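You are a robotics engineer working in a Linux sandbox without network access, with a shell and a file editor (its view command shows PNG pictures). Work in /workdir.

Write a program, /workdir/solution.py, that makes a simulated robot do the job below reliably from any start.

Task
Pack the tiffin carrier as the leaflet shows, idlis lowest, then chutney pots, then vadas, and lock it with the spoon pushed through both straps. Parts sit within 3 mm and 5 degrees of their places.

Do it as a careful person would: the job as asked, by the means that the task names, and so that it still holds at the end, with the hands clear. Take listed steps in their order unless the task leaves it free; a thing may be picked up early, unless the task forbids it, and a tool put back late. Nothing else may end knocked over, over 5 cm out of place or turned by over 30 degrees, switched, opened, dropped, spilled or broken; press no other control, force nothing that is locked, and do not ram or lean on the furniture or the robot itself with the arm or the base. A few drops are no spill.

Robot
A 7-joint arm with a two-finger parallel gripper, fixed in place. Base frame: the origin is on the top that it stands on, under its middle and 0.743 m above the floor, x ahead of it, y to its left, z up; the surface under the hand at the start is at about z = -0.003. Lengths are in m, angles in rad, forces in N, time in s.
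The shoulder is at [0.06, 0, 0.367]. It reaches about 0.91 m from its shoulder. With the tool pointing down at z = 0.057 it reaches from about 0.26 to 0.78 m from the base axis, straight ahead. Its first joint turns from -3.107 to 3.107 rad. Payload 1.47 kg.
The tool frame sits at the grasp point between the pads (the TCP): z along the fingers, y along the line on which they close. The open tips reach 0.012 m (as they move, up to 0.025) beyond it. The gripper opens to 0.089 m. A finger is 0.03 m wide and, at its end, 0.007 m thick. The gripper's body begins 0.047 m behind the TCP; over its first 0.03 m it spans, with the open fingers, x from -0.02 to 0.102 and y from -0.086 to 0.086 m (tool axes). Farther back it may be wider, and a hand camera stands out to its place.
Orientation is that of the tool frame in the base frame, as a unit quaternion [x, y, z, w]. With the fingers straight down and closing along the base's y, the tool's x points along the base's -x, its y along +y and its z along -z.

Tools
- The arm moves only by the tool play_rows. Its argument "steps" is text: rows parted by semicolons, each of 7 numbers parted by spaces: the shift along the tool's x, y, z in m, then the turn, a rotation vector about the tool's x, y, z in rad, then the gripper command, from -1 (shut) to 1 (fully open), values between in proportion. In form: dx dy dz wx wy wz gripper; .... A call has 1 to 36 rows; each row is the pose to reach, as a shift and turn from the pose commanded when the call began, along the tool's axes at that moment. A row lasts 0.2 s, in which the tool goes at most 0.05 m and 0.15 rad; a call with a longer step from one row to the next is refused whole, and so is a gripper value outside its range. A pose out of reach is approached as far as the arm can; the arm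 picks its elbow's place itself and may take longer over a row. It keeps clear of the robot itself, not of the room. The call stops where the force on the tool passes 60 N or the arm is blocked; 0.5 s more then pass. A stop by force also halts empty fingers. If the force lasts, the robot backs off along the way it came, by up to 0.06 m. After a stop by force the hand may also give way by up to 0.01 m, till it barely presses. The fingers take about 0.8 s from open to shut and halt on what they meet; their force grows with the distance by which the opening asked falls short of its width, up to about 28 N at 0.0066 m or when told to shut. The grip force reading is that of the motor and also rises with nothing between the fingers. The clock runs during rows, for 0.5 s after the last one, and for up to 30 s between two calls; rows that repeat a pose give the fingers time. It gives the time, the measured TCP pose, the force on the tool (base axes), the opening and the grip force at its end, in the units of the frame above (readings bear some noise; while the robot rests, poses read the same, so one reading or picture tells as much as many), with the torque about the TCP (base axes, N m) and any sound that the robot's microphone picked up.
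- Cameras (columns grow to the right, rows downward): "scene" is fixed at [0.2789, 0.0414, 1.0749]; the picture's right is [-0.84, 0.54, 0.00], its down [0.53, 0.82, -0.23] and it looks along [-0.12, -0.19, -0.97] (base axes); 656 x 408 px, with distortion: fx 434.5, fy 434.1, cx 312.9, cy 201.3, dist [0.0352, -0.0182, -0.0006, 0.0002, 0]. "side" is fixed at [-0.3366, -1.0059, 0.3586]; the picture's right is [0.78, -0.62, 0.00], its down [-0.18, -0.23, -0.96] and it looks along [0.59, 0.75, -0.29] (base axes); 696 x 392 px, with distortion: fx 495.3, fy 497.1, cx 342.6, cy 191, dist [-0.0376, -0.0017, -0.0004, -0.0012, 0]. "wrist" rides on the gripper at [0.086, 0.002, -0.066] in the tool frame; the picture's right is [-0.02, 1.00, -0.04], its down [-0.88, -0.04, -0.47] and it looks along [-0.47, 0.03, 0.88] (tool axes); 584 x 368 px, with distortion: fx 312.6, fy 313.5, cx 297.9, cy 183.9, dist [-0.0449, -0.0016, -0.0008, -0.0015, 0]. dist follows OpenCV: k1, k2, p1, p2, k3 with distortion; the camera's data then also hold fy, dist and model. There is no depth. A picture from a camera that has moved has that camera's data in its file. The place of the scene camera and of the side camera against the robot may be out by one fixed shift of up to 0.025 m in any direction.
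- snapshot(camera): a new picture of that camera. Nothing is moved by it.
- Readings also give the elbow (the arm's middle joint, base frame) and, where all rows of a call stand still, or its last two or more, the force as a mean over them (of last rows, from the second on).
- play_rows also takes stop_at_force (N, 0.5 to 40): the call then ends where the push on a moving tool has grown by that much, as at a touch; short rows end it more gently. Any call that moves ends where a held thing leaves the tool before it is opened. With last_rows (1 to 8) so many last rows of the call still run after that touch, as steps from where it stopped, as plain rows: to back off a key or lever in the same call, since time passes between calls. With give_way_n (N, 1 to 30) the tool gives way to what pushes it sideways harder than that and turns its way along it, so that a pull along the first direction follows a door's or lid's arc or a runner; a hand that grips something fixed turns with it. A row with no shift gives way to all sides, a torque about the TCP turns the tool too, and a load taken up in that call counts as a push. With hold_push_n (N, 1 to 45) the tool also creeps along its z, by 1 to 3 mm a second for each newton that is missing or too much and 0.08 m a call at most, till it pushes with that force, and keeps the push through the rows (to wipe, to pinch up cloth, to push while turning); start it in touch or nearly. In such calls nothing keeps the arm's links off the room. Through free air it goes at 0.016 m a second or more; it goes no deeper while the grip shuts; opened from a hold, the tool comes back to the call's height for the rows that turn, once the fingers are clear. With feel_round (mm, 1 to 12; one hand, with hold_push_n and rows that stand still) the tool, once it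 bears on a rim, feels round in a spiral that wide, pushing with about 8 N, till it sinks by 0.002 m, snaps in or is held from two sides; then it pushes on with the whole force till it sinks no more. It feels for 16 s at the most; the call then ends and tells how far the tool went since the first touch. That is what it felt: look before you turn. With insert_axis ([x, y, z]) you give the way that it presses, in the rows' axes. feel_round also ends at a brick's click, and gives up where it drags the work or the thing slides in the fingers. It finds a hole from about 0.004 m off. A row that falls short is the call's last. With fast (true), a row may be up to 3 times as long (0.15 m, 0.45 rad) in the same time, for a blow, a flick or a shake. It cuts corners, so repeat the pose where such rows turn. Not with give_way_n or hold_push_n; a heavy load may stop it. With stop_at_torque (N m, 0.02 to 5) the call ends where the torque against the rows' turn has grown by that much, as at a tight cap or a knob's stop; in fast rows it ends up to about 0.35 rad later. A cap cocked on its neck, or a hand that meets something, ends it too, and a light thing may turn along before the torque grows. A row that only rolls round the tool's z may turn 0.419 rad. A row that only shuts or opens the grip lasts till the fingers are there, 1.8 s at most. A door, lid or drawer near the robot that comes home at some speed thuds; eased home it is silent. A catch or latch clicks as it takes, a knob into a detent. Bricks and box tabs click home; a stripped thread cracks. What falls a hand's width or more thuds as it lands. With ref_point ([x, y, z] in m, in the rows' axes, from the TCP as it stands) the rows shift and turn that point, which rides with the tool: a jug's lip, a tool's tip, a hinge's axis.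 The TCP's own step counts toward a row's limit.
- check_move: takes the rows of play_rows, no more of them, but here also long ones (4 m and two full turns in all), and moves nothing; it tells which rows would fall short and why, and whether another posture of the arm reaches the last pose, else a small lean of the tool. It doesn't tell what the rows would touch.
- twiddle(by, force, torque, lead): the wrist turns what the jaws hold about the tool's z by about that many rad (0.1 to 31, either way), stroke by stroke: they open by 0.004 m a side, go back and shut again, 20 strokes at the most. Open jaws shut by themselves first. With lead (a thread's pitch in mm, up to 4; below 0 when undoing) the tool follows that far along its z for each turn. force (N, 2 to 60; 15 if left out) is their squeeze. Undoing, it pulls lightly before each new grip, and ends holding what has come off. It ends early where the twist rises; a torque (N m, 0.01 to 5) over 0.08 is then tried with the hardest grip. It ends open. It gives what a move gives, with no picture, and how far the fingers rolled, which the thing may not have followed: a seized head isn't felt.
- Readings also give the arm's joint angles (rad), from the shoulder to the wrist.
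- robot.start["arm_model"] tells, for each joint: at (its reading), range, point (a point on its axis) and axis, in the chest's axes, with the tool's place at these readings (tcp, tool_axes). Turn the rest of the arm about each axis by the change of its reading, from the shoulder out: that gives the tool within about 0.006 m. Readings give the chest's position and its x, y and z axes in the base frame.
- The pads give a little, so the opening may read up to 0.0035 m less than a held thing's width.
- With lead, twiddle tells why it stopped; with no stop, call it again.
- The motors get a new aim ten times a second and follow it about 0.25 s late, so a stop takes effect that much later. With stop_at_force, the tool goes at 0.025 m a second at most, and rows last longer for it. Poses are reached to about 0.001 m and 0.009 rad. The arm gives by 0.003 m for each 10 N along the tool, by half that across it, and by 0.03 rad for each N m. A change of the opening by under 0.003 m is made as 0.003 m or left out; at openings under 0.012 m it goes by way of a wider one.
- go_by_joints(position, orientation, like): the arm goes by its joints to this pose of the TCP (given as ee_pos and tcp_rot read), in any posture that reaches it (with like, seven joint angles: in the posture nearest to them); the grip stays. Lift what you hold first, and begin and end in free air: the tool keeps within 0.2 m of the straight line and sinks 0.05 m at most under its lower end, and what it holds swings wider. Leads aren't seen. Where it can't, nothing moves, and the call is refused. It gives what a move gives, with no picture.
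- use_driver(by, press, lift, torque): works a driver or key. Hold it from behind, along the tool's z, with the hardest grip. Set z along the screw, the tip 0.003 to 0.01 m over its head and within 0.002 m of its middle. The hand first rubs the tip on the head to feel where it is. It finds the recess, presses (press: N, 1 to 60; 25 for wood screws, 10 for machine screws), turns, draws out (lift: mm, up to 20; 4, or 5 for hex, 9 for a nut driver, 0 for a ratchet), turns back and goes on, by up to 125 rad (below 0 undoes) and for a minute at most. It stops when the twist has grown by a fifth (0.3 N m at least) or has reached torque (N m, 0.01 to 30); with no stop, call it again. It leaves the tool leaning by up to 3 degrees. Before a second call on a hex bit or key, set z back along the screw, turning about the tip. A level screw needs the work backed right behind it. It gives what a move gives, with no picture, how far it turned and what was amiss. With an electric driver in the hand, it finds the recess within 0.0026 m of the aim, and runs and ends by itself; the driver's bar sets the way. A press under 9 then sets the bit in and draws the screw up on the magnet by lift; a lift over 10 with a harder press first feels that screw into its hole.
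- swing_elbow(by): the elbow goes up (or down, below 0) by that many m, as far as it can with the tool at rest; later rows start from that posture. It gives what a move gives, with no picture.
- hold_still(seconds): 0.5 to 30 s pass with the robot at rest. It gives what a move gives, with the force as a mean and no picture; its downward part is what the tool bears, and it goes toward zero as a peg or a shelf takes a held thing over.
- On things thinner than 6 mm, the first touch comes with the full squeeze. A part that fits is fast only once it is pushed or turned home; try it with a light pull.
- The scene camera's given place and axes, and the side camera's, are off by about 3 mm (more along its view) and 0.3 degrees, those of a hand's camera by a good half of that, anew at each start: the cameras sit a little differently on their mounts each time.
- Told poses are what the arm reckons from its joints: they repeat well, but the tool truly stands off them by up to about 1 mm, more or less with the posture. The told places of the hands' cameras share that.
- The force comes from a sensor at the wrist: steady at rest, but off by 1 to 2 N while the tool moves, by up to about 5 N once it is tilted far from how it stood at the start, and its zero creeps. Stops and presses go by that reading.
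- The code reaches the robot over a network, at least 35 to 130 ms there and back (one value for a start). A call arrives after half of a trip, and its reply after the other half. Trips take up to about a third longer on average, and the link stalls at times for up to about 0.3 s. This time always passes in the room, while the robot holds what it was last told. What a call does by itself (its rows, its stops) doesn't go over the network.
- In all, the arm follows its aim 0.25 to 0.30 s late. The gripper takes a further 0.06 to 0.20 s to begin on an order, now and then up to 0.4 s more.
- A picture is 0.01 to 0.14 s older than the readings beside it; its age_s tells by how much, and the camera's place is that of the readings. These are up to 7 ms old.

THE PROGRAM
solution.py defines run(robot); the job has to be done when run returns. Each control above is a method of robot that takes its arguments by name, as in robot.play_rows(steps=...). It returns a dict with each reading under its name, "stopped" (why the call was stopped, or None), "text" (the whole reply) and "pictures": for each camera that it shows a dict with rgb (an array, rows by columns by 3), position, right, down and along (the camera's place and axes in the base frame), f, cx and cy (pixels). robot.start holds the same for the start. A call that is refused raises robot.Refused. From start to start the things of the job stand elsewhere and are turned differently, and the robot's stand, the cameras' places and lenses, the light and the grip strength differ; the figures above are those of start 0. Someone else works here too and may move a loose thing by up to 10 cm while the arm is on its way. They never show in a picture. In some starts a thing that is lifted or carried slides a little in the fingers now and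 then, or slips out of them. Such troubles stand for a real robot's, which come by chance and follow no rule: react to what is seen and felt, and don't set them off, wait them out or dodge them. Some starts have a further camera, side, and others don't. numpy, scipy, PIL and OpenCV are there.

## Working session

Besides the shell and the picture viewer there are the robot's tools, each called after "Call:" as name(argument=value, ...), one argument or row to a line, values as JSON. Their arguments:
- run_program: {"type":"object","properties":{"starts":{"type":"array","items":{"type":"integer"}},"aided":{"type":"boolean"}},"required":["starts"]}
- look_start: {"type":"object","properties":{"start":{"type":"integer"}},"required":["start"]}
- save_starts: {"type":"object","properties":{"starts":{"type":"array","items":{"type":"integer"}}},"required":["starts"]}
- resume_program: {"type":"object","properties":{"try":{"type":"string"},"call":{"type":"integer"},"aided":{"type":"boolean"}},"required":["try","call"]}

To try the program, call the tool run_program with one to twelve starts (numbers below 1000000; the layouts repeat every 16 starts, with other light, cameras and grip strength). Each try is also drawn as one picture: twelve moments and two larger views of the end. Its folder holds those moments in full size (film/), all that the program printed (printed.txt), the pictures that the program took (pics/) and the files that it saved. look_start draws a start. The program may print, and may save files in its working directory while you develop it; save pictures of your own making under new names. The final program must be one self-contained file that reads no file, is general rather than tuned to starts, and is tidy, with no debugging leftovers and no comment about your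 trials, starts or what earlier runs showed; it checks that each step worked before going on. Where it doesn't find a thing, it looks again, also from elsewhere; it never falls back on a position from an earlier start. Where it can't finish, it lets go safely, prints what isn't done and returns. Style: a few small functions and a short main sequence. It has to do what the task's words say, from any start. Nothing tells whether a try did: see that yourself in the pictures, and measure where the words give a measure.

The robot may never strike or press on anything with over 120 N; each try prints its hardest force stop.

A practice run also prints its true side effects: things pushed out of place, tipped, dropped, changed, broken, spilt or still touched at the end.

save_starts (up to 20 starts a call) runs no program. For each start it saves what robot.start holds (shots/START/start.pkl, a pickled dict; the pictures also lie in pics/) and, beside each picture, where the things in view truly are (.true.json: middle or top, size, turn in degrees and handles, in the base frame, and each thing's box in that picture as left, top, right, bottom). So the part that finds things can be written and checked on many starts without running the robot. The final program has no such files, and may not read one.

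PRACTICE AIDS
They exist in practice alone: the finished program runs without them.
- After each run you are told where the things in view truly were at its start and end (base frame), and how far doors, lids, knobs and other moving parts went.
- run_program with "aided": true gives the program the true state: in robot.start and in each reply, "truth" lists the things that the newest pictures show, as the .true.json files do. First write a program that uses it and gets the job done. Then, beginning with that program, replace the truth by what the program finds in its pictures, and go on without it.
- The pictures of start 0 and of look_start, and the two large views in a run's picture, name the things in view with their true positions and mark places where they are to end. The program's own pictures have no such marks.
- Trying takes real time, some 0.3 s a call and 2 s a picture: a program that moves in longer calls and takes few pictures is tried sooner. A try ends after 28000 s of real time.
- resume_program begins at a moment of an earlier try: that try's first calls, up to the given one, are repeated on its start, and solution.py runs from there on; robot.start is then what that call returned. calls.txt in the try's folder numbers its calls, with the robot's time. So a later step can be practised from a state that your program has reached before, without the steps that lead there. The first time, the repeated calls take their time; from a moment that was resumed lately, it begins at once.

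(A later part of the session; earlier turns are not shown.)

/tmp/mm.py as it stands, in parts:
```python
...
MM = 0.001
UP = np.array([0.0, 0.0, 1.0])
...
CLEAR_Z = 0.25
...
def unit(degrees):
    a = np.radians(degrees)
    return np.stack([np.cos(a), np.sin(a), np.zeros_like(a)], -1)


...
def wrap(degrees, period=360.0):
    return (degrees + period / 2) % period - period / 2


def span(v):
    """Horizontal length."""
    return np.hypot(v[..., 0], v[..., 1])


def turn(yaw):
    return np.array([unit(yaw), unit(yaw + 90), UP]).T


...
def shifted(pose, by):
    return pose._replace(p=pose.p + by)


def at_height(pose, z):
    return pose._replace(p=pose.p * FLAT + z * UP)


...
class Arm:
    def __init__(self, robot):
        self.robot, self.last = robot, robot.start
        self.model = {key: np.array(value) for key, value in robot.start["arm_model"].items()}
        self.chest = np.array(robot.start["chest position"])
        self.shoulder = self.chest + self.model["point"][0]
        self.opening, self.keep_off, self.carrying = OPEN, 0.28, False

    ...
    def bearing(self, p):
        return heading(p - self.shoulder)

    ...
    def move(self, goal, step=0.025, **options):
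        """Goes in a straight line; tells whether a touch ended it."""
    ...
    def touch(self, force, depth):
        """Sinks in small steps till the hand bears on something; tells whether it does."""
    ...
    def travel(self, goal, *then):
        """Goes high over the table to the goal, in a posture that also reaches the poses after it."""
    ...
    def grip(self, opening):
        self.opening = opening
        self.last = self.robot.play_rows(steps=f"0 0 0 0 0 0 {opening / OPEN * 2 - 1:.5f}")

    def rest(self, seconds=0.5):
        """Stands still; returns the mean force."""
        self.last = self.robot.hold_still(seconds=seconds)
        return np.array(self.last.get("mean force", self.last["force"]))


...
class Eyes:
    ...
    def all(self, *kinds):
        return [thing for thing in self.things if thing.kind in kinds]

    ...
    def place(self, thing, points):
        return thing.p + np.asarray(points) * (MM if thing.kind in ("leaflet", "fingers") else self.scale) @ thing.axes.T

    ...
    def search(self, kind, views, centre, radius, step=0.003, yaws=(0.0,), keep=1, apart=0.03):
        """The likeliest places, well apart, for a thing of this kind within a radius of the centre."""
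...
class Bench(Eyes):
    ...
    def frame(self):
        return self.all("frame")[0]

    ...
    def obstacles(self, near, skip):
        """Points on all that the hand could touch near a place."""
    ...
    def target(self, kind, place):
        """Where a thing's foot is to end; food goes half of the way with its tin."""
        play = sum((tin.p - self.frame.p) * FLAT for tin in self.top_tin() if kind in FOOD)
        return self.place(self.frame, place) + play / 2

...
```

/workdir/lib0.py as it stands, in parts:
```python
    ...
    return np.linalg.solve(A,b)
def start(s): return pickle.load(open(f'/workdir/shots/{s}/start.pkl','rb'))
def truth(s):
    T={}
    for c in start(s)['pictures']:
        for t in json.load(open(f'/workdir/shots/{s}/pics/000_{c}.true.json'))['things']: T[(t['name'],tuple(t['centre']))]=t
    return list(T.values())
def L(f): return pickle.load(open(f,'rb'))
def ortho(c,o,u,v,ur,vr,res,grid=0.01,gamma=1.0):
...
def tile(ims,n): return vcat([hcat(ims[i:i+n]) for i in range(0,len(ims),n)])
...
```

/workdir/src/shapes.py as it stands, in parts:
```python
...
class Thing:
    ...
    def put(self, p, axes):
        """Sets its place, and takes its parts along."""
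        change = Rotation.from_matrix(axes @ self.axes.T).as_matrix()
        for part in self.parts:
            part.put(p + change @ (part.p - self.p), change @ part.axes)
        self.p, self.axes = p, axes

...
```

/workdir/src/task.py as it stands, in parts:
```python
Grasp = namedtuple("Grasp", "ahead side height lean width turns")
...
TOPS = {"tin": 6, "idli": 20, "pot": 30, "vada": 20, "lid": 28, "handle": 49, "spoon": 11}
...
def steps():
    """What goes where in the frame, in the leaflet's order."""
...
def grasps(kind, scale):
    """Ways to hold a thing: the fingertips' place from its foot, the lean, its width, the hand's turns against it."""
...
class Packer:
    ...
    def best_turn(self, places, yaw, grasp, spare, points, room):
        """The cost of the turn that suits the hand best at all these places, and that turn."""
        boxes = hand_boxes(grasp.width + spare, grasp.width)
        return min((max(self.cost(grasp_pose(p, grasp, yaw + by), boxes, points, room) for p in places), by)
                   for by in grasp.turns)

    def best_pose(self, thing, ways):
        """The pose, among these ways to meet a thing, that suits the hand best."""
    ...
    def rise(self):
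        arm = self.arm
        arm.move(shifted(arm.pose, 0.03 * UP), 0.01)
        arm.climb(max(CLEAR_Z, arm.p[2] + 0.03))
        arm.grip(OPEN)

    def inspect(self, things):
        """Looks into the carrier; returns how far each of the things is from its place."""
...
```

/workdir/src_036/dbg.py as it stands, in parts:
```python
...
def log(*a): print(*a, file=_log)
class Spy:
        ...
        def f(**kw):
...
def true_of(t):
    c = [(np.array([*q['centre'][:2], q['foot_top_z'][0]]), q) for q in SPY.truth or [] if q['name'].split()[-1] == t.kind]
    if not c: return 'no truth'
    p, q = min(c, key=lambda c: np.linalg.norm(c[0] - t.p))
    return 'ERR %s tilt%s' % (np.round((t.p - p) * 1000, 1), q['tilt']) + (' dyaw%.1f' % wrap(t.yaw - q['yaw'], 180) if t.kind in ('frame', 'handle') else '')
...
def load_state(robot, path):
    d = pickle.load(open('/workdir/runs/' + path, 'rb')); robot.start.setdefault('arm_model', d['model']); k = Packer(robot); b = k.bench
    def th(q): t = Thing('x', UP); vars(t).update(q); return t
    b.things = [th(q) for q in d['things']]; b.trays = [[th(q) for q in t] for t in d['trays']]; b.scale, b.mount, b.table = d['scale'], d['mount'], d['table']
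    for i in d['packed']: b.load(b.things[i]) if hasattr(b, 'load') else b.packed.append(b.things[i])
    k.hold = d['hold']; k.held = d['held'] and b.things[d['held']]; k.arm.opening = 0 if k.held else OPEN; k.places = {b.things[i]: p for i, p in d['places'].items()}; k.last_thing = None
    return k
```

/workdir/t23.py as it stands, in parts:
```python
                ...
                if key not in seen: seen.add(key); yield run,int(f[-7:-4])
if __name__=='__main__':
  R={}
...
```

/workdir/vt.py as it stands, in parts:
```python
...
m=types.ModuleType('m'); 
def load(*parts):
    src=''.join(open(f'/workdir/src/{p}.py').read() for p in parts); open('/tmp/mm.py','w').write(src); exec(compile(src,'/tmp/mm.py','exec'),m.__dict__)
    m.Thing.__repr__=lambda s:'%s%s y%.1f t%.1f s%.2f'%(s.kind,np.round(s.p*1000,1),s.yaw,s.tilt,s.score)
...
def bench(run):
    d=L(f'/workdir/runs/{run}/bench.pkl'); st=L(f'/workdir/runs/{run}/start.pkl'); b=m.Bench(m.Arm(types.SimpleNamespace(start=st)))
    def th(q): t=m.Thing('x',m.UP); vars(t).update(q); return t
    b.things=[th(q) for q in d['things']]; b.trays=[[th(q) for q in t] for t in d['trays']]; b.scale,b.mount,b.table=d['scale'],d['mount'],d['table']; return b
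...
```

```bash
cd /workdir && cat > src/exp.py <<'E'


def run(robot):
    k = load_state(robot, '037_start7/state129.pkl'); arm, b = k.arm, k.bench
    t = [t for t in k.places if t not in b.packed][0]; t.p = np.array([.5237, -.2242, .0049])
    k.inspect([t])
    for mode, gap, size in (('loop', 22, 3), ('hold', 22, 3), ('loop', 16, 3), ('loop', 22, 1.8)):
        o = []
        for a in (270, 180, 90, 0):
            by, p0 = size * MM * unit(a), t.p - b.frame.p; height = TOPS['idli'] * b.scale; u = unit(a)
            pose = k.best_pose(t, [Grasp(ahead * MM, 0, height + abs(lean) / 5000, lean, gap * b.scale, np.arange(0, 360, 10.0)) for lean in (0, -6, 6, -12, 12) for ahead in (0, -5, 5)])
            arm.grip(gap * b.scale); arm.travel(at_height(pose, CLEAR_Z), pose)
            if arm.move(shifted(pose, 0.004 * UP), 0.005, stop_at_force=2): o.append('hit'); k.rise(); continue
            free = arm.rest(); arm.touch(.8, .012); s = arm.p; fs = []
            if mode == 'hold':
                arm.move(shifted(arm.pose, by), .0003, hold_push_n=2.5); fs.append(arm.rest() - free)
            else:
                done = np.zeros(3)
                for _ in range(10):
                    if (by - done) @ u < .4 * MM: break
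                    f0 = (arm.rest() - free)[2]; p = arm.p
                    arm.move(shifted(arm.pose, (f0 > .5) * MM * u + np.clip((f0 - 2) * .25, -.5, .7) * MM * UP)); fs.append(arm.rest() - free)
                    done += (arm.p - p) * (f0 > .5)
            hand = (arm.p - s) @ u; k.rise(); k.inspect([t]); mv = (t.p - b.frame.p - p0) / MM; f = max(fs, key=lambda f: -f @ u)
            o.append('z%.1f %.1f>%.1f%+.1f F%.1f/%.1f/%.1f' % ((s - pose.p)[2] / MM, hand / MM, mv @ u, np.cross(u, mv)[2], -f @ u, f[2], np.max(fs, 0)[2]))
        print(mode, gap, '; '.join(o))
E
./mk task.py exp.py dbg.py
```

```text
(no output)
```

Call:
resume_program(
  try="037_start7",
  call=183,
  aided=true,
)

```text
start 7: the program ran to its end; ended at 1064 s after 651 calls; force stops 0; side effects: none; picture: runs/040_start7/film.png
truly, at the start (base frame, m): tiffin frame middle [0.495, -0.213, 0.08], turned -164.0 degrees; tiffin tin middle [0.825, -0.075, 0.022], turned -11.0 degrees; tiffin tin middle [0.693, -0.097, 0.022], turned -73.0 degrees; tiffin tin middle [0.847, -0.224, 0.022], turned -32.0 degrees; tiffin lid middle [0.695, -0.23, 0.013], turned -137.0 degrees; idli middle [0.415, -0.355, 0.005], turned 1.0 degrees; idli middle [0.218, -0.244, 0.009], turned -106.0 degrees; idli middle [0.189, -0.375, 0.009], turned -142.0 degrees; idli middle [0.302, -0.22, 0.009], turned 1.0 degrees; chutney pot middle [0.27, -0.357, 0.014], turned -86.0 degrees; chutney pot middle [0.278, -0.287, 0.014], turned -123.0 degrees; chutney pot middle [0.2, -0.296, 0.014], turned 93.0 degrees; vada middle [0.114, -0.372, 0.009], turned -114.0 degrees; vada middle [0.129, -0.231, 0.009], turned -100.0 degrees; vada middle [0.134, -0.291, 0.009], turned 11.0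 degrees; tiffin handle middle [0.205, -0.177, 0.023], turned 3.0 degrees
truly, at the end (base frame, m): tiffin frame middle [0.495, -0.213, 0.08], turned -164.0 degrees; tiffin tin middle [0.825, -0.075, 0.022], turned -11.0 degrees; tiffin tin middle [0.494, -0.213, 0.021], turned -87.0 degrees; tiffin tin middle [0.847, -0.224, 0.022], turned -32.0 degrees; tiffin lid middle [0.695, -0.23, 0.013], turned -137.0 degrees; idli middle [0.478, -0.241, 0.015], turned -78.0 degrees; idli middle [0.218, -0.244, 0.009], turned -106.0 degrees; idli middle [0.517, -0.221, 0.015], turned -94.0 degrees; idli middle [0.302, -0.22, 0.009], turned 1.0 degrees; chutney pot middle [0.27, -0.357, 0.014], turned -86.0 degrees; chutney pot middle [0.278, -0.287, 0.014], turned -123.0 degrees; chutney pot middle [0.2, -0.296, 0.014], turned 93.0 degrees; vada middle [0.114, -0.372, 0.009], turned -114.0 degrees; vada middle [0.129, -0.231, 0.009], turned -100.0 degrees; vada middle [0.134, -0.291, 0.009], turned 11.0 degrees; tiffin handle middle [0.205, -0.177, 0.023], turned 3.0 degrees
loop 22 z-1.8 3.1>2.0-0.5 F1.3/3.0/3.0; z-0.9 3.6>4.3-0.0 F1.4/2.5/2.5; z-0.4 4.0>3.0+0.3 F1.4/2.3/2.3; z-0.6 3.3>2.5-0.4 F1.2/2.3/2.3
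hold 22 z-2.2 3.0>1.8-1.0 F0.3/1.1/1.1; z-0.6 3.4>3.7+0.1 F1.1/2.6/2.6; z-0.7 2.9>2.6+1.1 F0.2/2.6/2.6; z-0.6 3.0>2.8-0.3 F0.2/0.9/0.9
loop 16 z0.1 3.0>2.6-0.5 F1.1/2.3/2.5; z-0.3 3.1>3.3+0.2 F1.6/2.2/2.6; z-0.4 3.8>3.4+0.1 F1.5/2.6/2.6; z-0.3 2.9>2.2+0.2 F0.8/2.4/2.4
loop 22 z-0.8 1.4>1.1+0.4 F0.8/0.6/0.6; z-0.5 1.8>1.8-0.6 F0.8/2.3/2.3; z-0.8 2.1>1.8-0.3 F1.4/2.0/2.0; z-0.7 1.9>1.6-0.1 F1.1/3.4/3.4
```

```bash
cd /workdir; awk '/^PLAN tin/{n++} n==3' runs/037_start37/log.txt | awk '/^NUDGE/{exit} 1' | grep -E "^(PLAN|seat|track tin|SLID|RESULT|shows)| snap " | cut -c1-140; ./tl 037_start37 700 1000
```

```text
PLAN tin[184.  215.8   0.4] y-0.0 t0.0 s0.39 c0.3 [-0.      0.0641  0.0241  0.      0.0032] [260.      0.014 230.      0.   ]
   #757 snap s071
track tin[184.4 215.6   0.6] y-0.0 t0.0 s0.35 by [ 0.3 -0.2  0.1] ERR [ 0.4 -0.4  0.6] tilt0 was0.31 +0
   #761 snap s072
track tin[184.6 215.8   0.7] y-0.0 t0.0 s0.31 by [0.2 0.2 0.1] ERR [ 0.6 -0.2  0.7] tilt0 was0.30 +0
   #766 snap s073
track tin[185.1 214.9   0.7] y-0.0 t0.0 s0.24 by [ 0.9 -1.  -0. ] ERR [ 0.1 -0.1  0.7] tilt0 was0.14 +0
   #774 snap s074
track tin[262.   17.6 206.7] y-21.6 t1.5 s0.14 by [ 0.3  1.  -6.7] ERR [ 0.  -0.4  7.7] tilt7 was0.05 +0
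SLID
shows 0.24 ERR [-0.1 -0.2 -0.9] tilt0 dyaw-0.5
seat 4.9 [0.6 0.8 0.7]
seat 4.4 [ 0.4  0.7 -0.2]
seat 4.5 [0.1 0.6 0.1]
seat 2.4 [1.3 1.4 2. ]
seat 4.8 [ 0.4  0.6 -0.1]
seat 3.3 [-0.5  0.5  1.2]
seat 4.5 [0.4 0.7 0.7]
seat 3.9 [ 0.2  0.6 -0.3]
seat 5.0 [0.3 1.  0.5]
seat 4.9 [-0.2  0.6 -0.2]
seat 5.0 [0.7 1.1 0.2]
seat 3.1 [1.1 0.1 0.6]
   #838 snap s075
track tin[259.3  19.7  85.9] y-21.5 t0.0 s0.34 by [-0.9  0.1  0.1] ERR [-1.7 -0.3  3.9] tilt6 was0.22 +0
RESULT tin seen [-1.2  3.2  0.1] 3.4 TRUE [ 1.   4.  -4.8] 6.3 tilt6
#700 063 F261,17,-171 (-2,0)7 (-1,0)135
#838 075 F260,16,-172 (-2,1)7 (-1,0)135 (1,4)-100t6
#972 086 F260,16,-172 (-2,1)7 (-1,0)134 (1,4)-100t6
#988 087 F260,16,-172 (-2,1)7 (-1,0)134 (1,3)-100t6
```

```bash
cd /workdir && M=1 W=170 ./lg 037_start37 764 776 | grep "#"; python3 - <<'E'
import pickle
c=pickle.load(open('/workdir/runs/037_start37/s074.pkl','rb'))
print([q for q in c['truth'] if q['tilt']])
E
grep -h -B1 "^SLID" runs/03[37]*/log.txt | grep track | sed -E 's/\[[^]]*\] y\S+//' | grep -v spoon | cut -c1-110; N=2 Z=1.2 python3 t11.py 037_start37:73,74
```

```text
 #764 play 1 [247.2 204.7 49.1] y-99.9 l0.0 F [0.35, 0.41, 0.77] M [-0.1, -0.01, 0.02] g5.3/27.2 
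 #765 hold [247.1 204.7 49.1] y-99.9 l0.0 F [0.29, 0.56, 0.77] M [-0.15, 0.02, 0.01] g5.3/27.1 
 #766 snap s073
 #767 play 5 [246.8 203.5 100.3] y-99.8 l0.4 r1.4 F [-1.3, -0.7, -8.4] M [0.08, -0.78, 0.09] g10.3/28.5 
 #768 play 6 [251.3 205.1 249.2] y-100.0 l-0.0 r-1.2 F [0.4, 0.6, -0.9] M [-0.1, -0.04, -0.01] g5.3/27.7 
 #769 play 4 [251.8 205.1 330.1] y-99.9 l-0.0 F [0.3, 1.0, -1.0] M [-0.16, -0.05, -0.01] g5.3/26.9 
 #770 go_b [339.2 -18.7 330.] y-121.5 l0.1 F [0.4, 0.5, -0.9] M [-0.13, -0.01, 0.0] g5.3/27.1 
 #772 play 3 [315.5 -15.8 261.4] y-121.5 l0.1 F [0.3, 0.7, -0.8] M [-0.14, -0.03, 0.0] g5.3/26.5 
 #773 hold [315.6 -15.8 261.7] y-121.5 l0.1 F [0.39, 0.63, -0.8] M [-0.12, -0.02, 0.0] g5.3/26.9 
 #774 snap s074
 #775 play 3 [315.4 -16.1 249.4] y-121.4 l-1.4 F [0.3, 0.7, -0.8] M [-0.15, -0.02, 0.0] g5.3/27.4 
 #776 hold [315.4 -16.1 249.5] y-121.4 l-1.4 F [0.41, 0.66, -0.64] M [-0.15, 0.0, 0.0] g5.3/27.2 
[{'name': 'tiffin tin', 'centre': [0.262, 0.018, 0.233], 'size': [0.131, 0.131, 0.049], 'yaw': -100.0, 'tilt': 7, 'foot_top_z': [0.199, 0.267]}]
track tin t0.6 s0.38 by [ 0.1  0.2 -1.6] ERR [ 1.3 -0.2  1.7] tilt1 was0.16 +0
track tin t0.8 s0.32 by [ 0.7  2.8 -1.9] ERR [0.4 2.4 4.1] tilt0 was0.05 +0
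track lid t1.6 s0.28 by [ 0.8 -0.8 -2. ] ERR [-0.1 -1.3  3.9] tilt1 was0.09 +0
track lid t1.5 s0.16 by [ 3.8 -2.8 -0.1] ERR [ 2.3 -2.9  5.8] tilt0 was0.02 +0
track tin t0.3 s0.33 by [-0.2 -0.7 -0.5] ERR [ 0.3 -0.5  0.5] tilt0 was0.18 +0
track tin t0.3 s0.43 by [-0.8 -0.5 -0.1] ERR [-0.6  0.1  0.7] tilt0 was0.23 +0
track tin t0.2 s0.45 by [2.4 0.7 0.4] ERR [ 0.4 -0.7  0.6] tilt0 was0.08 +0
track tin t0.3 s0.41 by [ 1.3  0.6 -0.1] ERR [ 0.8 -0.   0.5] tilt0 was0.12 +0
track vada t0.1 s0.71 by [ 1.3  0.2 -0.6] ERR [ 0.8  0.8 -0.4] tilt0 was0.42 +0
track handle t0.2 s0.48 by [ 0.2 -1.1 -0.7] ERR [-0.5 -0.7  0.2] tilt0 dyaw0.4 was0.24 +0
track lid t0.5 s0.40 by [-0.3 -0.   1.5] ERR [-1.1 -0.3 -0.9] tilt0 was0.20 +0
track tin t0.4 s0.39 by [-1.   1.4 -5. ] ERR [0.5 0.4 0.4] tilt0 was0.03 +0
track pot t0.2 s0.58 by [ 0.5  0.6 -1.7] ERR [0.7 1.  1.4] tilt1 was0.28 +0
track vada t0.4 s0.63 by [ 0.5 -0.6 -1.7] ERR [ 0.3 -0.5  0.7] tilt1 was0.30 +0
track lid t0.4 s0.50 by [-0.6 -0.8  1.2] ERR [-0.5 -0.6  1.1] tilt0 was0.13 +0
track tin t1.0 s0.22 by [ 0.7  0.2 -0.7] ERR [ 1.3 -0.9  3.7] tilt3 was0.11 +0
track lid t0.4 s0.44 by [ 0.8 -0.5 -0.6] ERR [-0.6 -1.2  1.3] tilt0 was0.23 +0
track tin t1.5 s0.14 by [ 0.3  1.  -6.7] ERR [ 0.  -0.4  7.7] tilt7 was0.05 +0
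track idli t0.3 s0.52 by [-1.1  0.4  0.2] ERR [ 0.4 -0.7  0.9] tilt0 was0.19 +0
```

View /tmp/a.png

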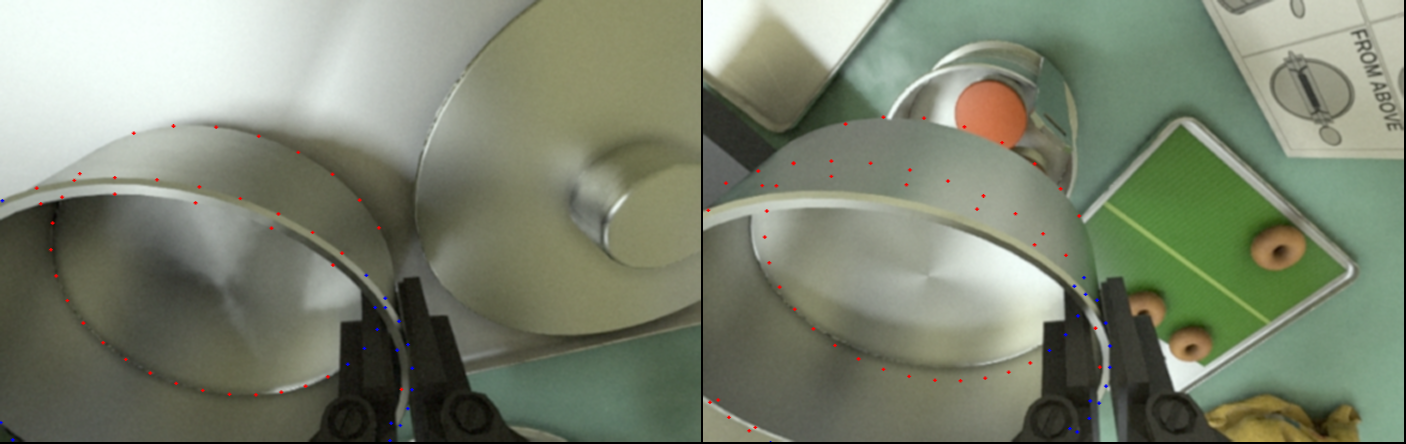

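View /workdir/shots/37/pics/000_scene.png

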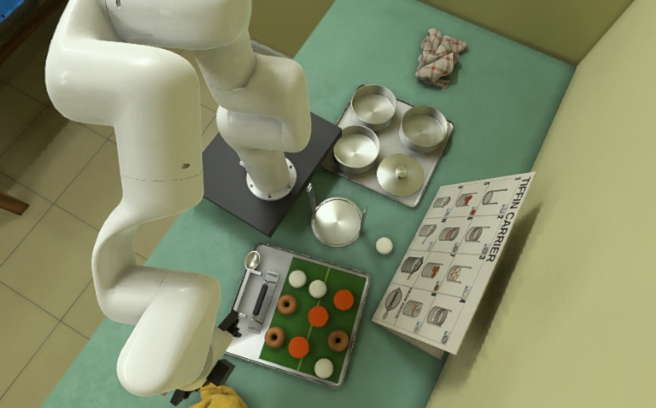

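```bash
cd /workdir && grep -n "^def " lib0.py; cat > t28.py <<'E'
from vt import *
ims=[]
for s in (37,53,69,3,19,13,9,7):
    c=L(f'shots/{s}/start.pkl')['pictures']['scene']
    im=ortho(c,np.array([0,0,.1]),np.array([1.,0,0]),np.array([0,-1.,0]),(-.2,.3),(-.3,.3),.0015,.05,.6); cv2.putText(im,str(s),(150,20),0,.7,(0,0,255),2); ims.append(im)
cv2.imwrite('/tmp/a.png',tile(ims,4))
E
python3 t28.py
```

```text
4:def K(c): return np.array([[c['f'],0,c['cx']],[0,c.get('fy',c['f']),c['cy']],[0,0,1.]])
5:def axes(c):
8:def proj(c,P):
14:def rays(c,uv):
18:def onz(c,uv,z):
21:def tri(obs):
26:def start(s): return pickle.load(open(f'/workdir/shots/{s}/start.pkl','rb'))
27:def truth(s):
32:def L(f): return pickle.load(open(f,'rb'))
33:def ortho(c,o,u,v,ur,vr,res,grid=0.01,gamma=1.0):
52:def hcat(ims):
54:def vcat(ims):
56:def tile(ims,n): return vcat([hcat(ims[i:i+n]) for i in range(0,len(ims),n)])
59:def toolcam(c,ee,q):
63:def allstarts(): return [s for s in sorted(map(int,os.listdir('/workdir/shots'))) if os.path.exists(f'/workdir/shots/{s}/start.pkl')]
64:def samp(im,u):
68:def edges(c,P,T,w):
77:def fix0(c):
82:def LP(f):
```

View /tmp/a.png

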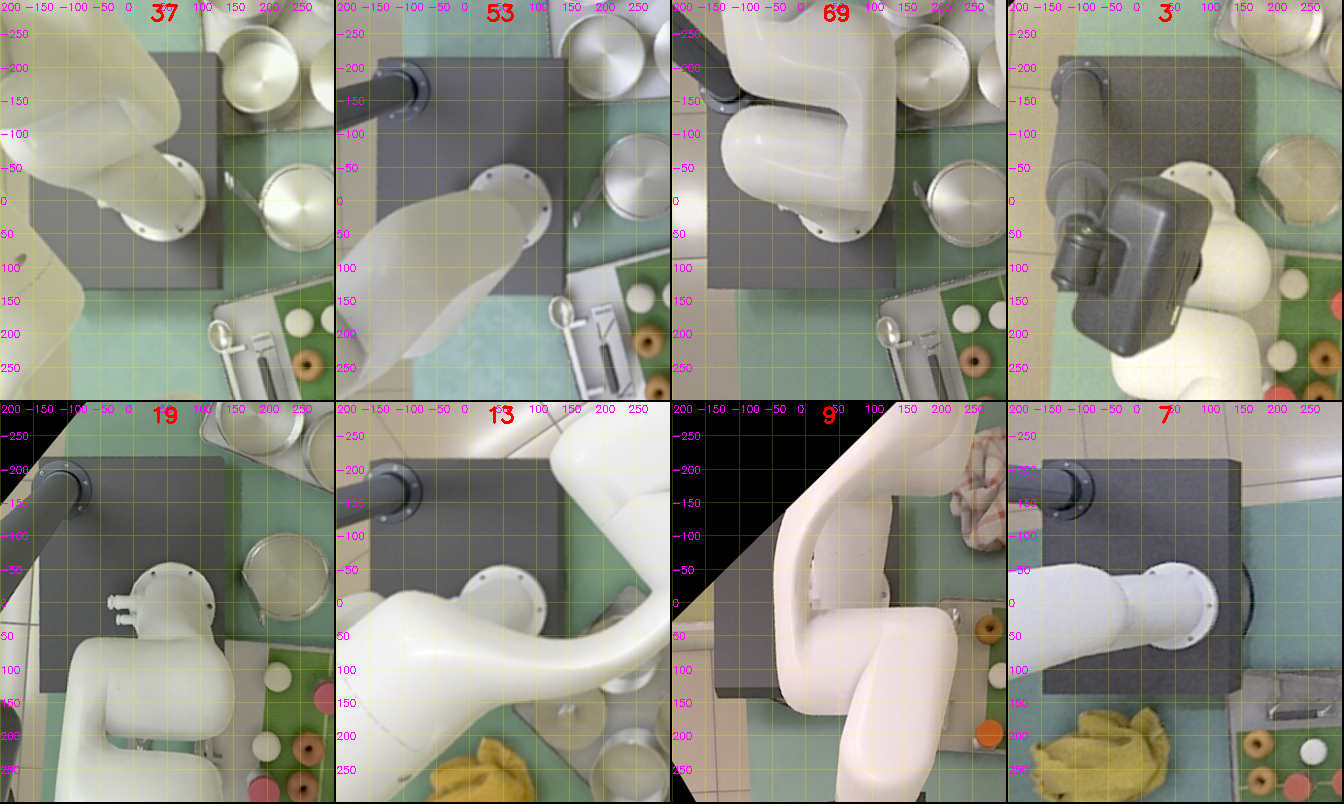

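```bash
cd /workdir && grep "NUDGEFAIL" runs/037_start37/log.txt | sort | uniq -c; awk '/^NUDGEFAIL/{exit} 1' runs/037_start37/log.txt | tail -9 | cut -c1-220 | sed -E 's/ M \[[^]]*\]//'; echo; grep -E "^(sides|PLAN spoon|TROUBLE|DROOP|PUSH|SLID|track spoon|LOST spoon)" runs/037_start37/log.txt | awk '/sides|PLAN spoon/{f=1} f' | grep -v -c XX;  awk '/PLAN spoon/{f=1} f' runs/037_start37/log.txt | grep -E "^(sides|PLAN spoon|TROUBLE|DROOP|PUSH|SLID|track spoon|LOST spoon|find_again|STATE)" | sed 's/no truth//' | cut -c1-150 | head -50
```

```text
      4 NUDGEFAIL the fingers miss the lid
      4 NUDGEFAIL the fingers miss the tin
      5 NUDGEFAIL the fingers miss the vada
RESULT tin seen [-1.2  3.2  0.1] 3.4 TRUE [ 1.   4.  -4.8] 6.3 tilt6
NUDGE tin [ 1.2 -3.2 -0.1]
   pose c0.2 210.0 [  0.       0.       0.0088 -12.       0.    ]
   #839 play 1 t1243 [291.4 -32.8 267.9] y-57.7 l18.1 r0.2 F [0.21, 0.94, 0.1] g0.0/20.9 q [-0.3 -0.6 -0.1  2.7  0.2  1.2 -2.5] 
   #840 play 4 t1244 [337.1 -38.5 329.9] y-57.7 l18.1 r0.2 F [0.2, 0.8, -0.1] g0.0/21.2 q [-0.2 -0.5 -0.1  2.5  0.2  1.4 -2.5] 
   #841 go_b  t1248 [338.1  27.9 329.6] y-171.2 l-12.0 r0.1 F [-0.1, 0.6, 0.4] g0.0/20.8 q [ 1.  -0.7 -0.7  2.4 -0.4  1.5  0.4] 
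   #842 check_move every row is in reach
   #843 play 5 t1250 [264.9  21.5 250.1] y-171.2 l-12.0 r0.1 F [-0.1, 0.5, 0.8] g0.0/20.4 q [ 0.9 -0.9 -0.7  2.8 -0.5  1.4  0.4] 
   #844 play 26 stop_at=2 t1256 [264.5  20.1 123.8] y-171.2 l-12.1 r0.1 F [-0.3, 0.5, 1.3] g0.0/20.7 q [ 1.  -0.5 -1.1  3.  -0.7  0.8  0.4] stopped in row 26: the force on the tool changed by as muc

52
PLAN spoon[ 118.4 -196.1    4.1] y105.8 t0.0 s0.49 c189.8 [-0.0012  0.      0.0098 12.      0.0363] [180.      0.014 180.      0.   ]
track spoon[ 117.2 -196.7    4.1] y105.7 t0.0 s0.65 by [-1.2 -0.7  0. ]  was0.17 +0
track spoon[ 117.2 -196.6    4.1] y105.7 t0.0 s0.43 by [0.  0.1 0. ]  was0.43 +0
track spoon[ 116.9 -196.4    4.1] y105.7 t0.0 s0.34 by [ 0.1  0.3 -0. ]  was0.28 +0
track spoon[368.9  34.5 223.1] y9.9 t1.2 s0.37 by [-1.6 -0.1 -2.7]  was0.29 +0
SLID
track spoon[369.2  36.1 223.5] y9.9 t2.9 s0.47 by [-2.3  0.2 -0.9]  was0.32 +0
DROOP 4.6
PUSH 110 42.8 [ 0.   -1.01 -1.06]
track spoon[367.   33.4 219.5] y9.8 t1.2 s0.54 by [-3.1 -2.4 -5.3]  was0.15 +0
SLID
track spoon[367.   33.1 219.7] y9.4 t1.7 s0.52 by [-0.2  0.1 -0.6]  was0.49 +0
DROOP 2.3
PUSH 110 38.6 [ 0.   -0.89 -0.4 ]
track spoon[363.4  32.6 219.9] y9.1 t1.6 s0.54 by [-0.1 -1.3 -2.1]  was0.14 +0
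SLID
track spoon[364.5  31.3 220.3] y8.5 t1.6 s0.57 by [ 0.5 -0.2  0.2]  was0.45 +0
TROUBLE the spoon's tip misses the strap
find_again [spoon[ 118.4 -192.3   -1. ] y103.3 t0.0 s0.40]
STATE 1666
PLAN spoon[ 118.4 -192.3    0.4] y103.3 t0.0 s0.57 c112.6 [  0.0016   0.       0.0101 -15.       0.0363] [0.    0.014 0.    0.   ]
track spoon[ 117.3 -191.2    0.4] y103.4 t0.0 s0.46 by [-1.1  1.1 -0. ]  was0.24 +0
track spoon[ 117.2 -191.1    0.4] y103.8 t0.0 s0.30 by [-0.1  0.1  0. ]  was0.22 +0
track spoon[ 117.3 -190.2    0.4] y104.1 t0.0 s0.20 by [-0.3  0.8 -0. ]  was0.14 +0
TROUBLE the way is out of reach
find_again [spoon[ 119.3 -192.9   -0.9] y103.3 t0.0 s0.42]
STATE 1721
PLAN spoon[ 119.3 -192.9    0.4] y103.3 t0.0 s0.20 c112.6 [  0.0016   0.       0.0101 -15.       0.0363] [0.    0.014 0.    0.   ]
track spoon[ 118.6 -189.9    0.4] y102.8 t0.0 s0.43 by [-0.7  3.  -0. ]  was0.32 +0
LOST spoon[ 118.7 -190.     0.4] y102.6 t0.0 s0.25 by [ 0.1 -0.1 -0. ]  was0.23 +0
TROUBLE the spoon is not where it was
find_again [spoon[ 119.3 -192.8   -0.7] y103.3 t0.0 s0.41]
STATE 1752
PLAN spoon[ 119.3 -192.8    0.4] y103.3 t0.0 s0.25 c112.6 [  0.0016   0.       0.0101 -15.       0.0363] [0.    0.014 0.    0.   ]
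track spoon[ 118.5 -190.     0.4] y102.9 t0.0 s0.40 by [-0.8  2.8 -0. ]  was0.28 +0
LOST spoon[ 118.6 -190.5    0.4] y102.6 t0.0 s0.24 by [ 0.1 -0.4 -0. ]  was0.19 +0
TROUBLE the spoon is not where it was
find_again [spoon[ 119.2 -192.8   -1. ] y103.3 t0.0 s0.43]
STATE 1783
PLAN spoon[ 119.2 -192.8    0.4] y103.3 t0.0 s0.24 c112.6 [  0.0016   0.       0.0101 -15.       0.0363] [0.    0.014 0.    0.   ]
track spoon[ 118.3 -191.9    0.4] y103.3 t0.0 s0.44 by [-0.8  0.9 -0. ]  was0.30 +0
track spoon[ 118.4 -191.7    0.4] y102.9 t0.0 s0.30 by [0.1 0.2 0. ]  was0.26 +0
track spoon[ 118.1 -189.4    0.4] y103.1 t0.0 s0.19 by [-0.4  2.3 -0. ]  was0.09 +0
track spoon[369.8  31.9 226.2] y9.4 t1.9 s0.29 by [-1.9 -0.7  0.3]  was0.14 +0
SLID
track spoon[368.6  29.1 227.4] y8.7 t4.0 s0.31 by [-1.4 -0.8  0.6]  was0.25 +0
DROOP 7.9
PUSH 110 0.0 [0.   0.09 0.07]
PUSH 80 26.6 [-0.   -0.03 -0.45]
LOST spoon[368.4  30.7 215.8] y8.1 t4.3 s0.11 by [ -0.2   1.2 -12.5]  was0.01 +0
```

```bash
cd /workdir && cat > t29.py <<'E'
# spoon pick / put costs per layout
from vt import *
load('motion','shapes','vision','bench','task'); m.log=m.true_of=lambda *a:None
def packer(run):
    k=m.Packer(types.SimpleNamespace(start=L(f'/workdir/runs/{run}/start.pkl'))); k.bench=bench(run); k.arm=k.bench.arm; return k
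def layouts():
    R={}
    for d in sorted(glob.glob('runs/0[123]*')):
        if os.path.exists(d+'/bench.pkl') and 'arm_model' in L(d+'/start.pkl') and {'spoon','leaflet'}<={t['kind'] for t in L(d+'/bench.pkl')['things']}: R[int(d.split('start')[1])%16]=d[5:]
    return R
if __name__=='__main__':
  for n,run in sorted(layouts().items()):
    k=packer(run); b=k.bench; sp=b.all('spoon')[0]; f=b.frame; sh=k.arm.shoulder; G=list(m.grasps('spoon',b.scale))
    pick=[k.best_turn([sp.p],sp.yaw,g,.014,b.obstacles(sp.p,sp),.003)[0] for g in G]; put=[]
    y0=f.yaw if abs(m.wrap(f.yaw-k.arm.bearing(f.p)))<90 else f.yaw+180
    for yaw in (y0,y0+180):
        f.axes=m.turn(yaw); way=np.array([b.target('spoon',m.LOCKED+x*m.unit(0)) for x in (0,80,m.DRAWN)]); pts=np.vstack([b.obstacles(p,sp) for p in way])
        put.append([k.best_turn(way,yaw,g,.004,pts,.002)[0] for g in G])
    tot=np.array(put)+pick; F=lambda a:' '.join('%d'%min(x,99) for x in a)
    print(n,run[4:],'spoon r%.0f dir%.0f frame r%.0f dir%.0f best %.1f'%(m.span(sp.p-sh)*1000,m.wrap(sp.yaw-k.arm.bearing(sp.p)),m.span(f.p-sh)*1000,m.wrap(y0-k.arm.bearing(f.p)),tot.min()),*(['\n  pick',F(pick),'\n  out ',F(put[0]),'\n  in  ',F(put[1])] if tot.min()>3 else []))
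  print([(g.lean,g.turns[0]) for g in G])
E
python3 t29.py
```

```text
0 start0 spoon r389 dir151 frame r284 dir-30 best 22.7 
  pick 33 30 22 22 27 32 38 30 35 43 
  out  4 0 5 0 6 0 6 0 27 0 
  in   72 68 52 51 55 84 70 57 53 75
1 start1 spoon r194 dir44 frame r376 dir38 best 12.1 
  pick 87 13 51 49 18 80 10 99 12 94 
  out  99 99 99 99 99 99 99 99 99 99 
  in   0 1 0 0 1 0 1 0 1 0
2 start2 spoon r699 dir1 frame r369 dir-30 best 24.3 
  pick 40 99 35 24 97 26 99 38 99 31 
  out  4 18 4 0 10 0 54 0 99 0 
  in   8 24 22 23 25 13 24 3 25 2
3 start3 spoon r316 dir-10 frame r192 dir0 best 50.5 
  pick 38 32 31 23 41 28 35 45 51 67 
  out  12 99 48 39 99 70 99 70 99 39 
  in   99 99 99 99 99 99 99 99 99 99
4 start4 spoon r607 dir-11 frame r382 dir74 best 18.2 
  pick 28 30 25 18 34 20 46 27 99 42 
  out  99 99 99 99 99 99 99 99 99 99 
  in   0 0 0 0 0 0 0 0 0 0
5 start37 spoon r205 dir179 frame r188 dir2 best 84.6 
  pick 0 92 14 27 52 13 99 13 99 13 
  out  84 99 99 90 99 99 99 99 99 99 
  in   99 99 99 99 99 99 99 99 99 99
6 start6 spoon r534 dir173 frame r421 dir57 best 0.1
7 start7 spoon r261 dir25 frame r484 dir42 best 16.6 
  pick 66 26 18 16 26 30 34 59 35 99 
  out  0 73 10 9 62 0 99 0 99 0 
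  in   0 0 0 0 0 0 0 0 0 0
8 start8 spoon r402 dir155 frame r323 dir-61 best 0.1
9 start9 spoon r175 dir81 frame r463 dir3 best 49.3 
  pick 49 38 46 45 41 49 37 51 34 49 
  out  10 93 32 21 90 0 99 0 99 0 
  in   0 63 5 17 36 11 99 12 99 12
10 start10 spoon r487 dir164 frame r421 dir-36 best 16.1 
  pick 23 22 15 21 18 27 18 37 18 34 
  out  1 26 2 0 16 0 60 0 99 0 
  in   0 0 0 0 0 0 0 0 0 0
11 start11 spoon r311 dir-15 frame r252 dir-62 best 22.8 
  pick 33 22 23 18 27 26 35 34 50 60 
  out  0 99 0 22 9 0 99 0 99 1 
  in   4 2 4 4 3 4 1 3 1 4
12 start12 spoon r675 dir14 frame r417 dir-51 best 15.8 
  pick 24 73 21 15 62 17 99 24 99 39 
  out  99 99 99 99 99 99 99 99 99 99 
  in   0 0 0 0 0 0 0 0 0 0
13 start13 spoon r770 dir21 frame r349 dir-81 best 2.7
14 start14 spoon r207 dir49 frame r406 dir40 best 26.1 
  pick 54 26 30 28 25 48 31 63 33 80 
  out  0 2 2 0 2 0 35 0 80 0 
  in   0 0 0 0 0 0 0 0 0 0
15 start15 spoon r522 dir152 frame r395 dir-36 best 17.8 
  pick 28 22 17 18 24 27 24 28 60 37 
  out  1 0 2 0 3 0 28 0 73 0 
  in   0 1 0 0 1 0 1 0 1 0
[(-15, 0), (-15, 180), (0, 0), (0, 180), (12, 0), (12, 180), (22, 0), (22, 180), (33, 0), (33, 180)]
```

```bash
cd /workdir && python3 - <<'E'
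s=open('t29.py').read()
s=s.replace("k.arm=k.bench.arm; return k","k.arm=k.bench.arm; b=k.bench\n    for kind,place in list(m.steps())[:-1]:\n        t=[t for t in b.all(kind) if t not in b.packed][0]; t.put(b.place(b.frame,place),b.frame.axes); b.packed.append(t)\n    return k")
open('t29.py','w').write(s)
E
python3 t29.py
```

```text
0 start0 spoon r389 dir151 frame r284 dir-30 best 22.7 
  pick 33 53 22 22 27 32 38 30 45 43 
  out  5 0 5 0 6 0 6 0 27 1 
  in   72 68 52 51 55 84 70 57 53 75
1 start1 spoon r194 dir44 frame r376 dir38 best 12.1 
  pick 87 13 51 49 18 80 10 99 12 94 
  out  99 99 99 99 99 99 99 99 99 99 
  in   0 1 0 0 1 0 1 0 1 0
2 start2 spoon r699 dir1 frame r369 dir-30 best 24.3 
  pick 40 99 35 24 97 26 99 38 99 31 
  out  4 18 4 0 10 0 54 0 99 0 
  in   8 24 22 23 25 13 24 3 25 2
3 start3 spoon r316 dir-10 frame r192 dir0 best 55.7 
  pick 38 32 31 23 41 28 35 45 51 67 
  out  17 99 48 39 99 70 99 70 99 40 
  in   99 99 99 99 99 99 99 99 99 99
4 start4 spoon r607 dir-11 frame r382 dir74 best 18.2 
  pick 28 30 25 18 34 20 46 27 99 41 
  out  99 99 99 99 99 99 99 99 99 99 
  in   0 0 0 0 0 0 0 0 0 0
5 start37 spoon r205 dir179 frame r188 dir2 best 84.6 
  pick 0 92 14 27 52 13 99 13 99 13 
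  out  84 99 99 90 99 99 99 99 99 99 
  in   99 99 99 99 99 99 99 99 99 99
6 start6 spoon r534 dir173 frame r421 dir57 best 0.1
7 start7 spoon r261 dir25 frame r484 dir42 best 16.6 
  pick 66 26 18 16 26 30 34 59 35 99 
  out  0 73 10 9 62 0 99 0 99 0 
  in   0 0 0 0 0 0 0 0 0 0
8 start8 spoon r402 dir155 frame r323 dir-61 best 0.1
9 start9 spoon r175 dir81 frame r463 dir3 best 49.3 
  pick 49 38 46 45 41 49 37 51 34 49 
  out  10 93 32 21 90 0 99 0 99 0 
  in   0 63 5 17 36 11 99 12 99 12
10 start10 spoon r487 dir164 frame r421 dir-36 best 16.1 
  pick 23 22 15 21 18 27 18 37 18 34 
  out  1 26 2 0 16 0 60 0 99 0 
  in   0 0 0 0 0 0 0 0 0 0
11 start11 spoon r311 dir-15 frame r252 dir-62 best 22.8 
  pick 33 22 23 18 27 26 35 34 50 60 
  out  0 99 0 22 9 0 99 0 99 1 
  in   4 2 4 4 3 4 1 3 1 4
12 start12 spoon r675 dir14 frame r417 dir-51 best 15.8 
  pick 24 73 21 15 62 17 99 24 99 39 
  out  99 99 99 99 99 99 99 99 99 99 
  in   0 0 0 0 0 0 0 0 0 0
13 start13 spoon r770 dir21 frame r349 dir-81 best 2.7
14 start14 spoon r207 dir49 frame r406 dir40 best 26.1 
  pick 54 26 30 28 25 48 31 63 33 80 
  out  0 2 2 0 2 0 35 0 80 0 
  in   0 0 0 0 0 0 0 0 0 0
15 start15 spoon r522 dir152 frame r395 dir-36 best 17.8 
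  pick 28 54 17 18 24 27 24 28 60 37 
  out  1 0 2 0 3 0 28 0 73 0 
  in   0 1 0 0 1 0 1 0 1 0
[(-15, 0), (-15, 180), (0, 0), (0, 180), (12, 0), (12, 180), (22, 0), (22, 180), (33, 0), (33, 180)]
```

```bash
cd /workdir && for s in 3 37 9 14 7 13 11; do echo $s $(grep -m1 "^PLAN spoon" runs/037_start$s/log.txt | cut -c6-) $(grep "^scale" runs/037_start$s/log.txt | grep -o "table \S*" | cut -c1-14); done; awk '/PLAN spoon/{f=1} f' runs/037_start9/log.txt | awk '/TROUBLE/{exit} 1' | sed -E 's/ M \[[^]]*\]//; s/ F \[[^]]*\]//' | grep -v hold | cut -c1-230 | head -40; python3 - <<'E'
import pickle,glob,cv2,numpy as np,re
ims=[]
for s in (9,37,14):
    T=open(f'runs/037_start{s}/log.txt').read().split('PLAN spoon')[1]; k=re.search(r'snap (s\d+)',T)[1]
    ims.append(pickle.load(open(f'runs/037_start{s}/{k}.pkl','rb'))['rgb'][...,::-1])
cv2.imwrite('/tmp/a.png',np.hstack(ims))
E
```

```text
3 spoon[ 123.6 -310.2 -1.7] y-87.9 t0.0 s0.44 c55.5 [-0. 0. 0.0087 0. 0.0368] [180. 0.014 180. 0. ] table -0.00573
37 spoon[ 118.4 -196.1 4.1] y105.8 t0.0 s0.49 c189.8 [-0.0012 0. 0.0098 12. 0.0363] [180. 0.014 180. 0. ] table -0.00355
9 spoon[234. 17.5 3.4] y86.4 t0.0 s0.52 c51.2 [-0.0012 0. 0.0087 12. 0.0315] [180. 0.014 180. 0. ] table -0.00062
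14 spoon[256.9 64.9 -4.2] y67.6 t0.0 s0.47 c27.2 [-0.0012 0. 0.0089 12. 0.0324] [0. 0.014 0. 0. ] table -0.00815
7 spoon[ 285.1 -132.7 -0.6] y-5.1 t0.0 s0.50 c16.6 [-0. 0. 0.0077 0. 0.0329] [180. 0.014 180. 0. ] table -0.00455
13 spoon[829.5 27.3 -6.3] y23.0 t0.0 s0.41 c4.8 [-0.0022 0. 0.0101 22. 0.0333] [180. 0.014 180. 0. ] table -0.01033
11 spoon[ 152.2 -296.8 1. ] y-87.7 t0.0 s0.47 c22.5 [-0. 0. 0.0081 0. 0.0342] [180. 0.014 180. 0. ] table -0.00300
PLAN spoon[234.   17.5   3.4] y86.4 t0.0 s0.52 c51.2 [-0.0012  0.      0.0087 12.      0.0315] [180.      0.014 180.      0.   ]
   #878 play 1 t1229 [ 368.3 -312.6  271.5] y64.6 l18.0 r-0.2 g45.6/0.1 q [-0.7 -0.1  0.   2.3 -0.4  0.9  1.6] 
   #879 play 3 t1230 [ 368.3 -312.5  329.4] y64.6 l18.0 r-0.2 g45.6/0.1 q [-0.7 -0.2  0.   2.2 -0.4  1.   1.5] 
   #880 go_b  t1234 [339.4  22.  329.9] y-93.7 l11.8 r-0.1 g45.6/0.1 q [ 0.6 -0.8 -0.6  2.6 -0.3  1.2 -1.2] 
   #881 check_move would fall short: row 11, 12, 13, 14, 15 (row 11: the arm would meet the robot's body; short by 0.017 m and 0.0 rad; another posture of the arm reaches the last pose)
   #882 go_b  t1236 [339.2  22.  329.9] y-93.9 l12.0 r-0.1 g45.6/0.0 q [-0.1 -0.7 -0.   2.6  0.2  1.2 -1.7] 
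   #883 check_move would fall short: row 11, 12, 13, 14, 15 (row 11: the arm would meet the robot's body; short by 0.011 m and 0.0 rad; another posture of the arm reaches the last pose)
   #883 REFUSED go_by_joints it found no way there; nothing moved
   #884 play 1 t1237 [339.2  21.9 330.1] y-93.7 l12.0 r-0.1 g45.6/0.0 q [-0.1 -0.7 -0.   2.6  0.2  1.2 -1.7] 
   #885 play 1 t1238 [339.2  21.9 330. ] y-93.7 l12.0 r-0.1 g45.6/0.1 q [-0.1 -0.7 -0.   2.6  0.2  1.2 -1.7] 
   #886 play 1 t1239 [339.2  21.9 330. ] y-93.7 l12.0 r-0.1 g45.6/0.1 q [-0.1 -0.7 -0.   2.6  0.2  1.2 -1.7] 
   #887 play 1 t1240 [339.2  21.9 330. ] y-93.7 l12.0 r-0.1 g45.6/0.2 q [-0.1 -0.7 -0.   2.6  0.2  1.2 -1.7] 
   #888 play 1 t1241 [338.6  22.8 330.1] y-93.7 l12.0 r-0.1 g45.6/0.1 q [-0.1 -0.7 -0.   2.6  0.2  1.2 -1.7] 
   #889 play 1 t1241 [339.   21.8 330. ] y-93.9 l12.0 r-0.1 g45.6/0.1 q [-0.1 -0.7 -0.   2.6  0.2  1.2 -1.7] 
   #890 check_move would fall short: row 11, 12, 13, 14, 15 (row 11: the arm would meet the robot's body; short by 0.011 m and 0.0 rad; another posture of the arm reaches the last pose)
```

View /tmp/a.png

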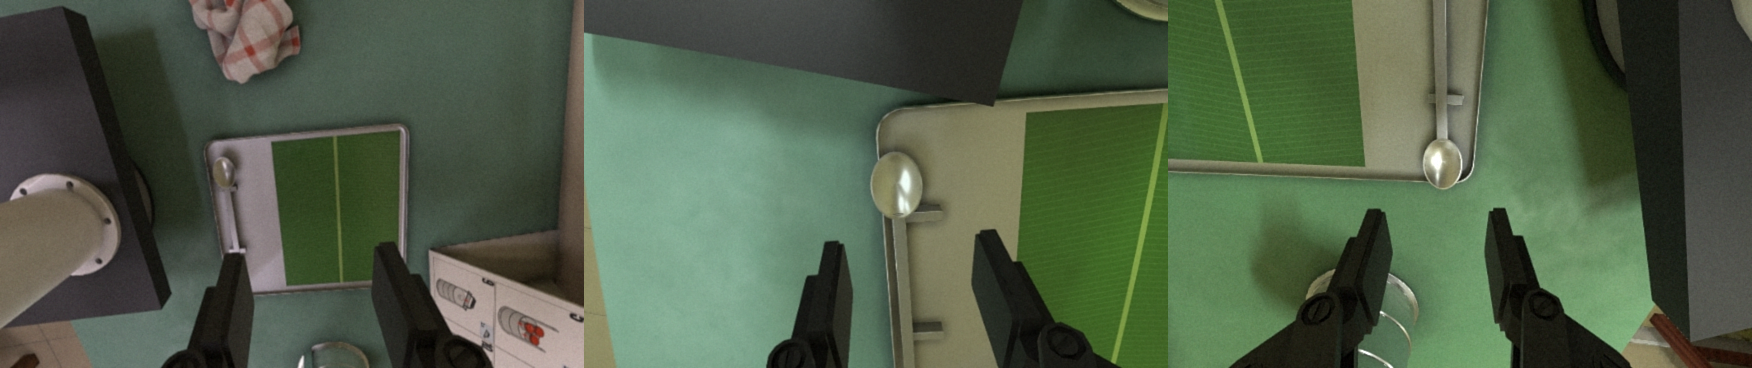

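```bash
cd /workdir && awk '/PLAN spoon/{f=1} f' runs/037_start9/log.txt | grep -E "^(PLAN spoon|TROUBLE|track spoon|LOST spoon|find_again)|stopped" | sed -E 's/no truth//; s/ M \[[^]]*\]//;s/ +/ /g' | cut -c1-135 | tail -n +4 | head -24
```

```text
PLAN spoon[233.4 17.7 3.4] y86.4 t0.0 s0.52 c51.9 [-0.0033 0. 0.0107 33. 0.0315] [180. 0.014 180. 0. ]
track spoon[234.1 16.2 3.4] y86.1 t0.0 s0.38 by [ 0.7 -1.5 0. ] was0.26 +0
LOST spoon[234.3 16.3 3.4] y85.9 t0.0 s0.26 by [ 0.2 0.1 -0. ] was0.23 +0
TROUBLE the spoon is not where it was
find_again [spoon[232.9 18. 2.6] y86.5 t0.0 s0.48]
PLAN spoon[232.9 18. 3.4] y86.5 t0.0 s0.26 c49.8 [-0.0033 0. 0.0107 33. 0.0315] [180. 0.014 180. 0. ]
track spoon[234.3 16.1 3.4] y86.0 t0.0 s0.36 by [ 1.4 -1.9 0. ] was0.14 +0
LOST spoon[234.4 16.2 3.4] y85.8 t0.0 s0.24 by [ 0.1 0.1 -0. ] was0.24 +0
TROUBLE the spoon is not where it was
find_again [spoon[233.1 17.8 3. ] y86.4 t0.0 s0.50]
PLAN spoon[233.1 17.8 3.4] y86.4 t0.0 s0.24 c51.1 [-0.0033 0. 0.0107 33. 0.0315] [180. 0.014 180. 0. ]
track spoon[234.2 16. 3.4] y86.1 t0.0 s0.37 by [ 1. -1.8 0. ] was0.15 +0
track spoon[234.4 16.3 3.4] y85.9 t0.0 s0.27 by [ 0.2 0.3 -0. ] was0.22 +0
 #984 play 11 stop_at=3 t1359 [234.1 5.3 38.6] y-94.3 l33.0 r-0.0 F [-0.6, 0.3, 1.4] g45.6/0.2 q [ 1.5 -0.6 -2.3 3. 0. 0.1 -2.3] stoppe
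TROUBLE something is in the way of the spoon
find_again [spoon[233.1 17.7 3. ] y86.6 t0.0 s0.46]
PLAN spoon[233.1 17.7 3.4] y86.6 t0.0 s0.27 c54.5 [-0.0022 0. 0.0097 22. 0.0315] [180. 0.014 180. 0. ]
track spoon[234.1 15.5 3.4] y86.0 t0.0 s0.35 by [ 1. -2.2 0. ] was0.28 +0
track spoon[233.7 16.4 3.4] y86.3 t0.0 s0.31 by [-0.3 0.9 -0. ] was0.22 +0
 #1017 play 10 stop_at=3 t1402 [233.3 9.4 38.4] y-93.9 l22.2 r0.2 F [-0.4, -0.2, 0.7] g45.1/0.0 q [ 0.9 -1.1 -2.2 3. -1.7 0.7 -1. ] sto
TROUBLE something is in the way of the spoon
find_again [spoon[233.4 17.7 3.3] y86.4 t0.0 s0.48]
PLAN spoon[233.4 17.7 3.4] y86.4 t0.0 s0.31 c59.5 [-0.0033 0. 0.0107 33. 0.0315] [180. 0.014 180. 0. ]
track spoon[234.2 16.1 3.4] y86.0 t0.0 s0.38 by [ 0.9 -1.7 0. ] was0.19 +0
```

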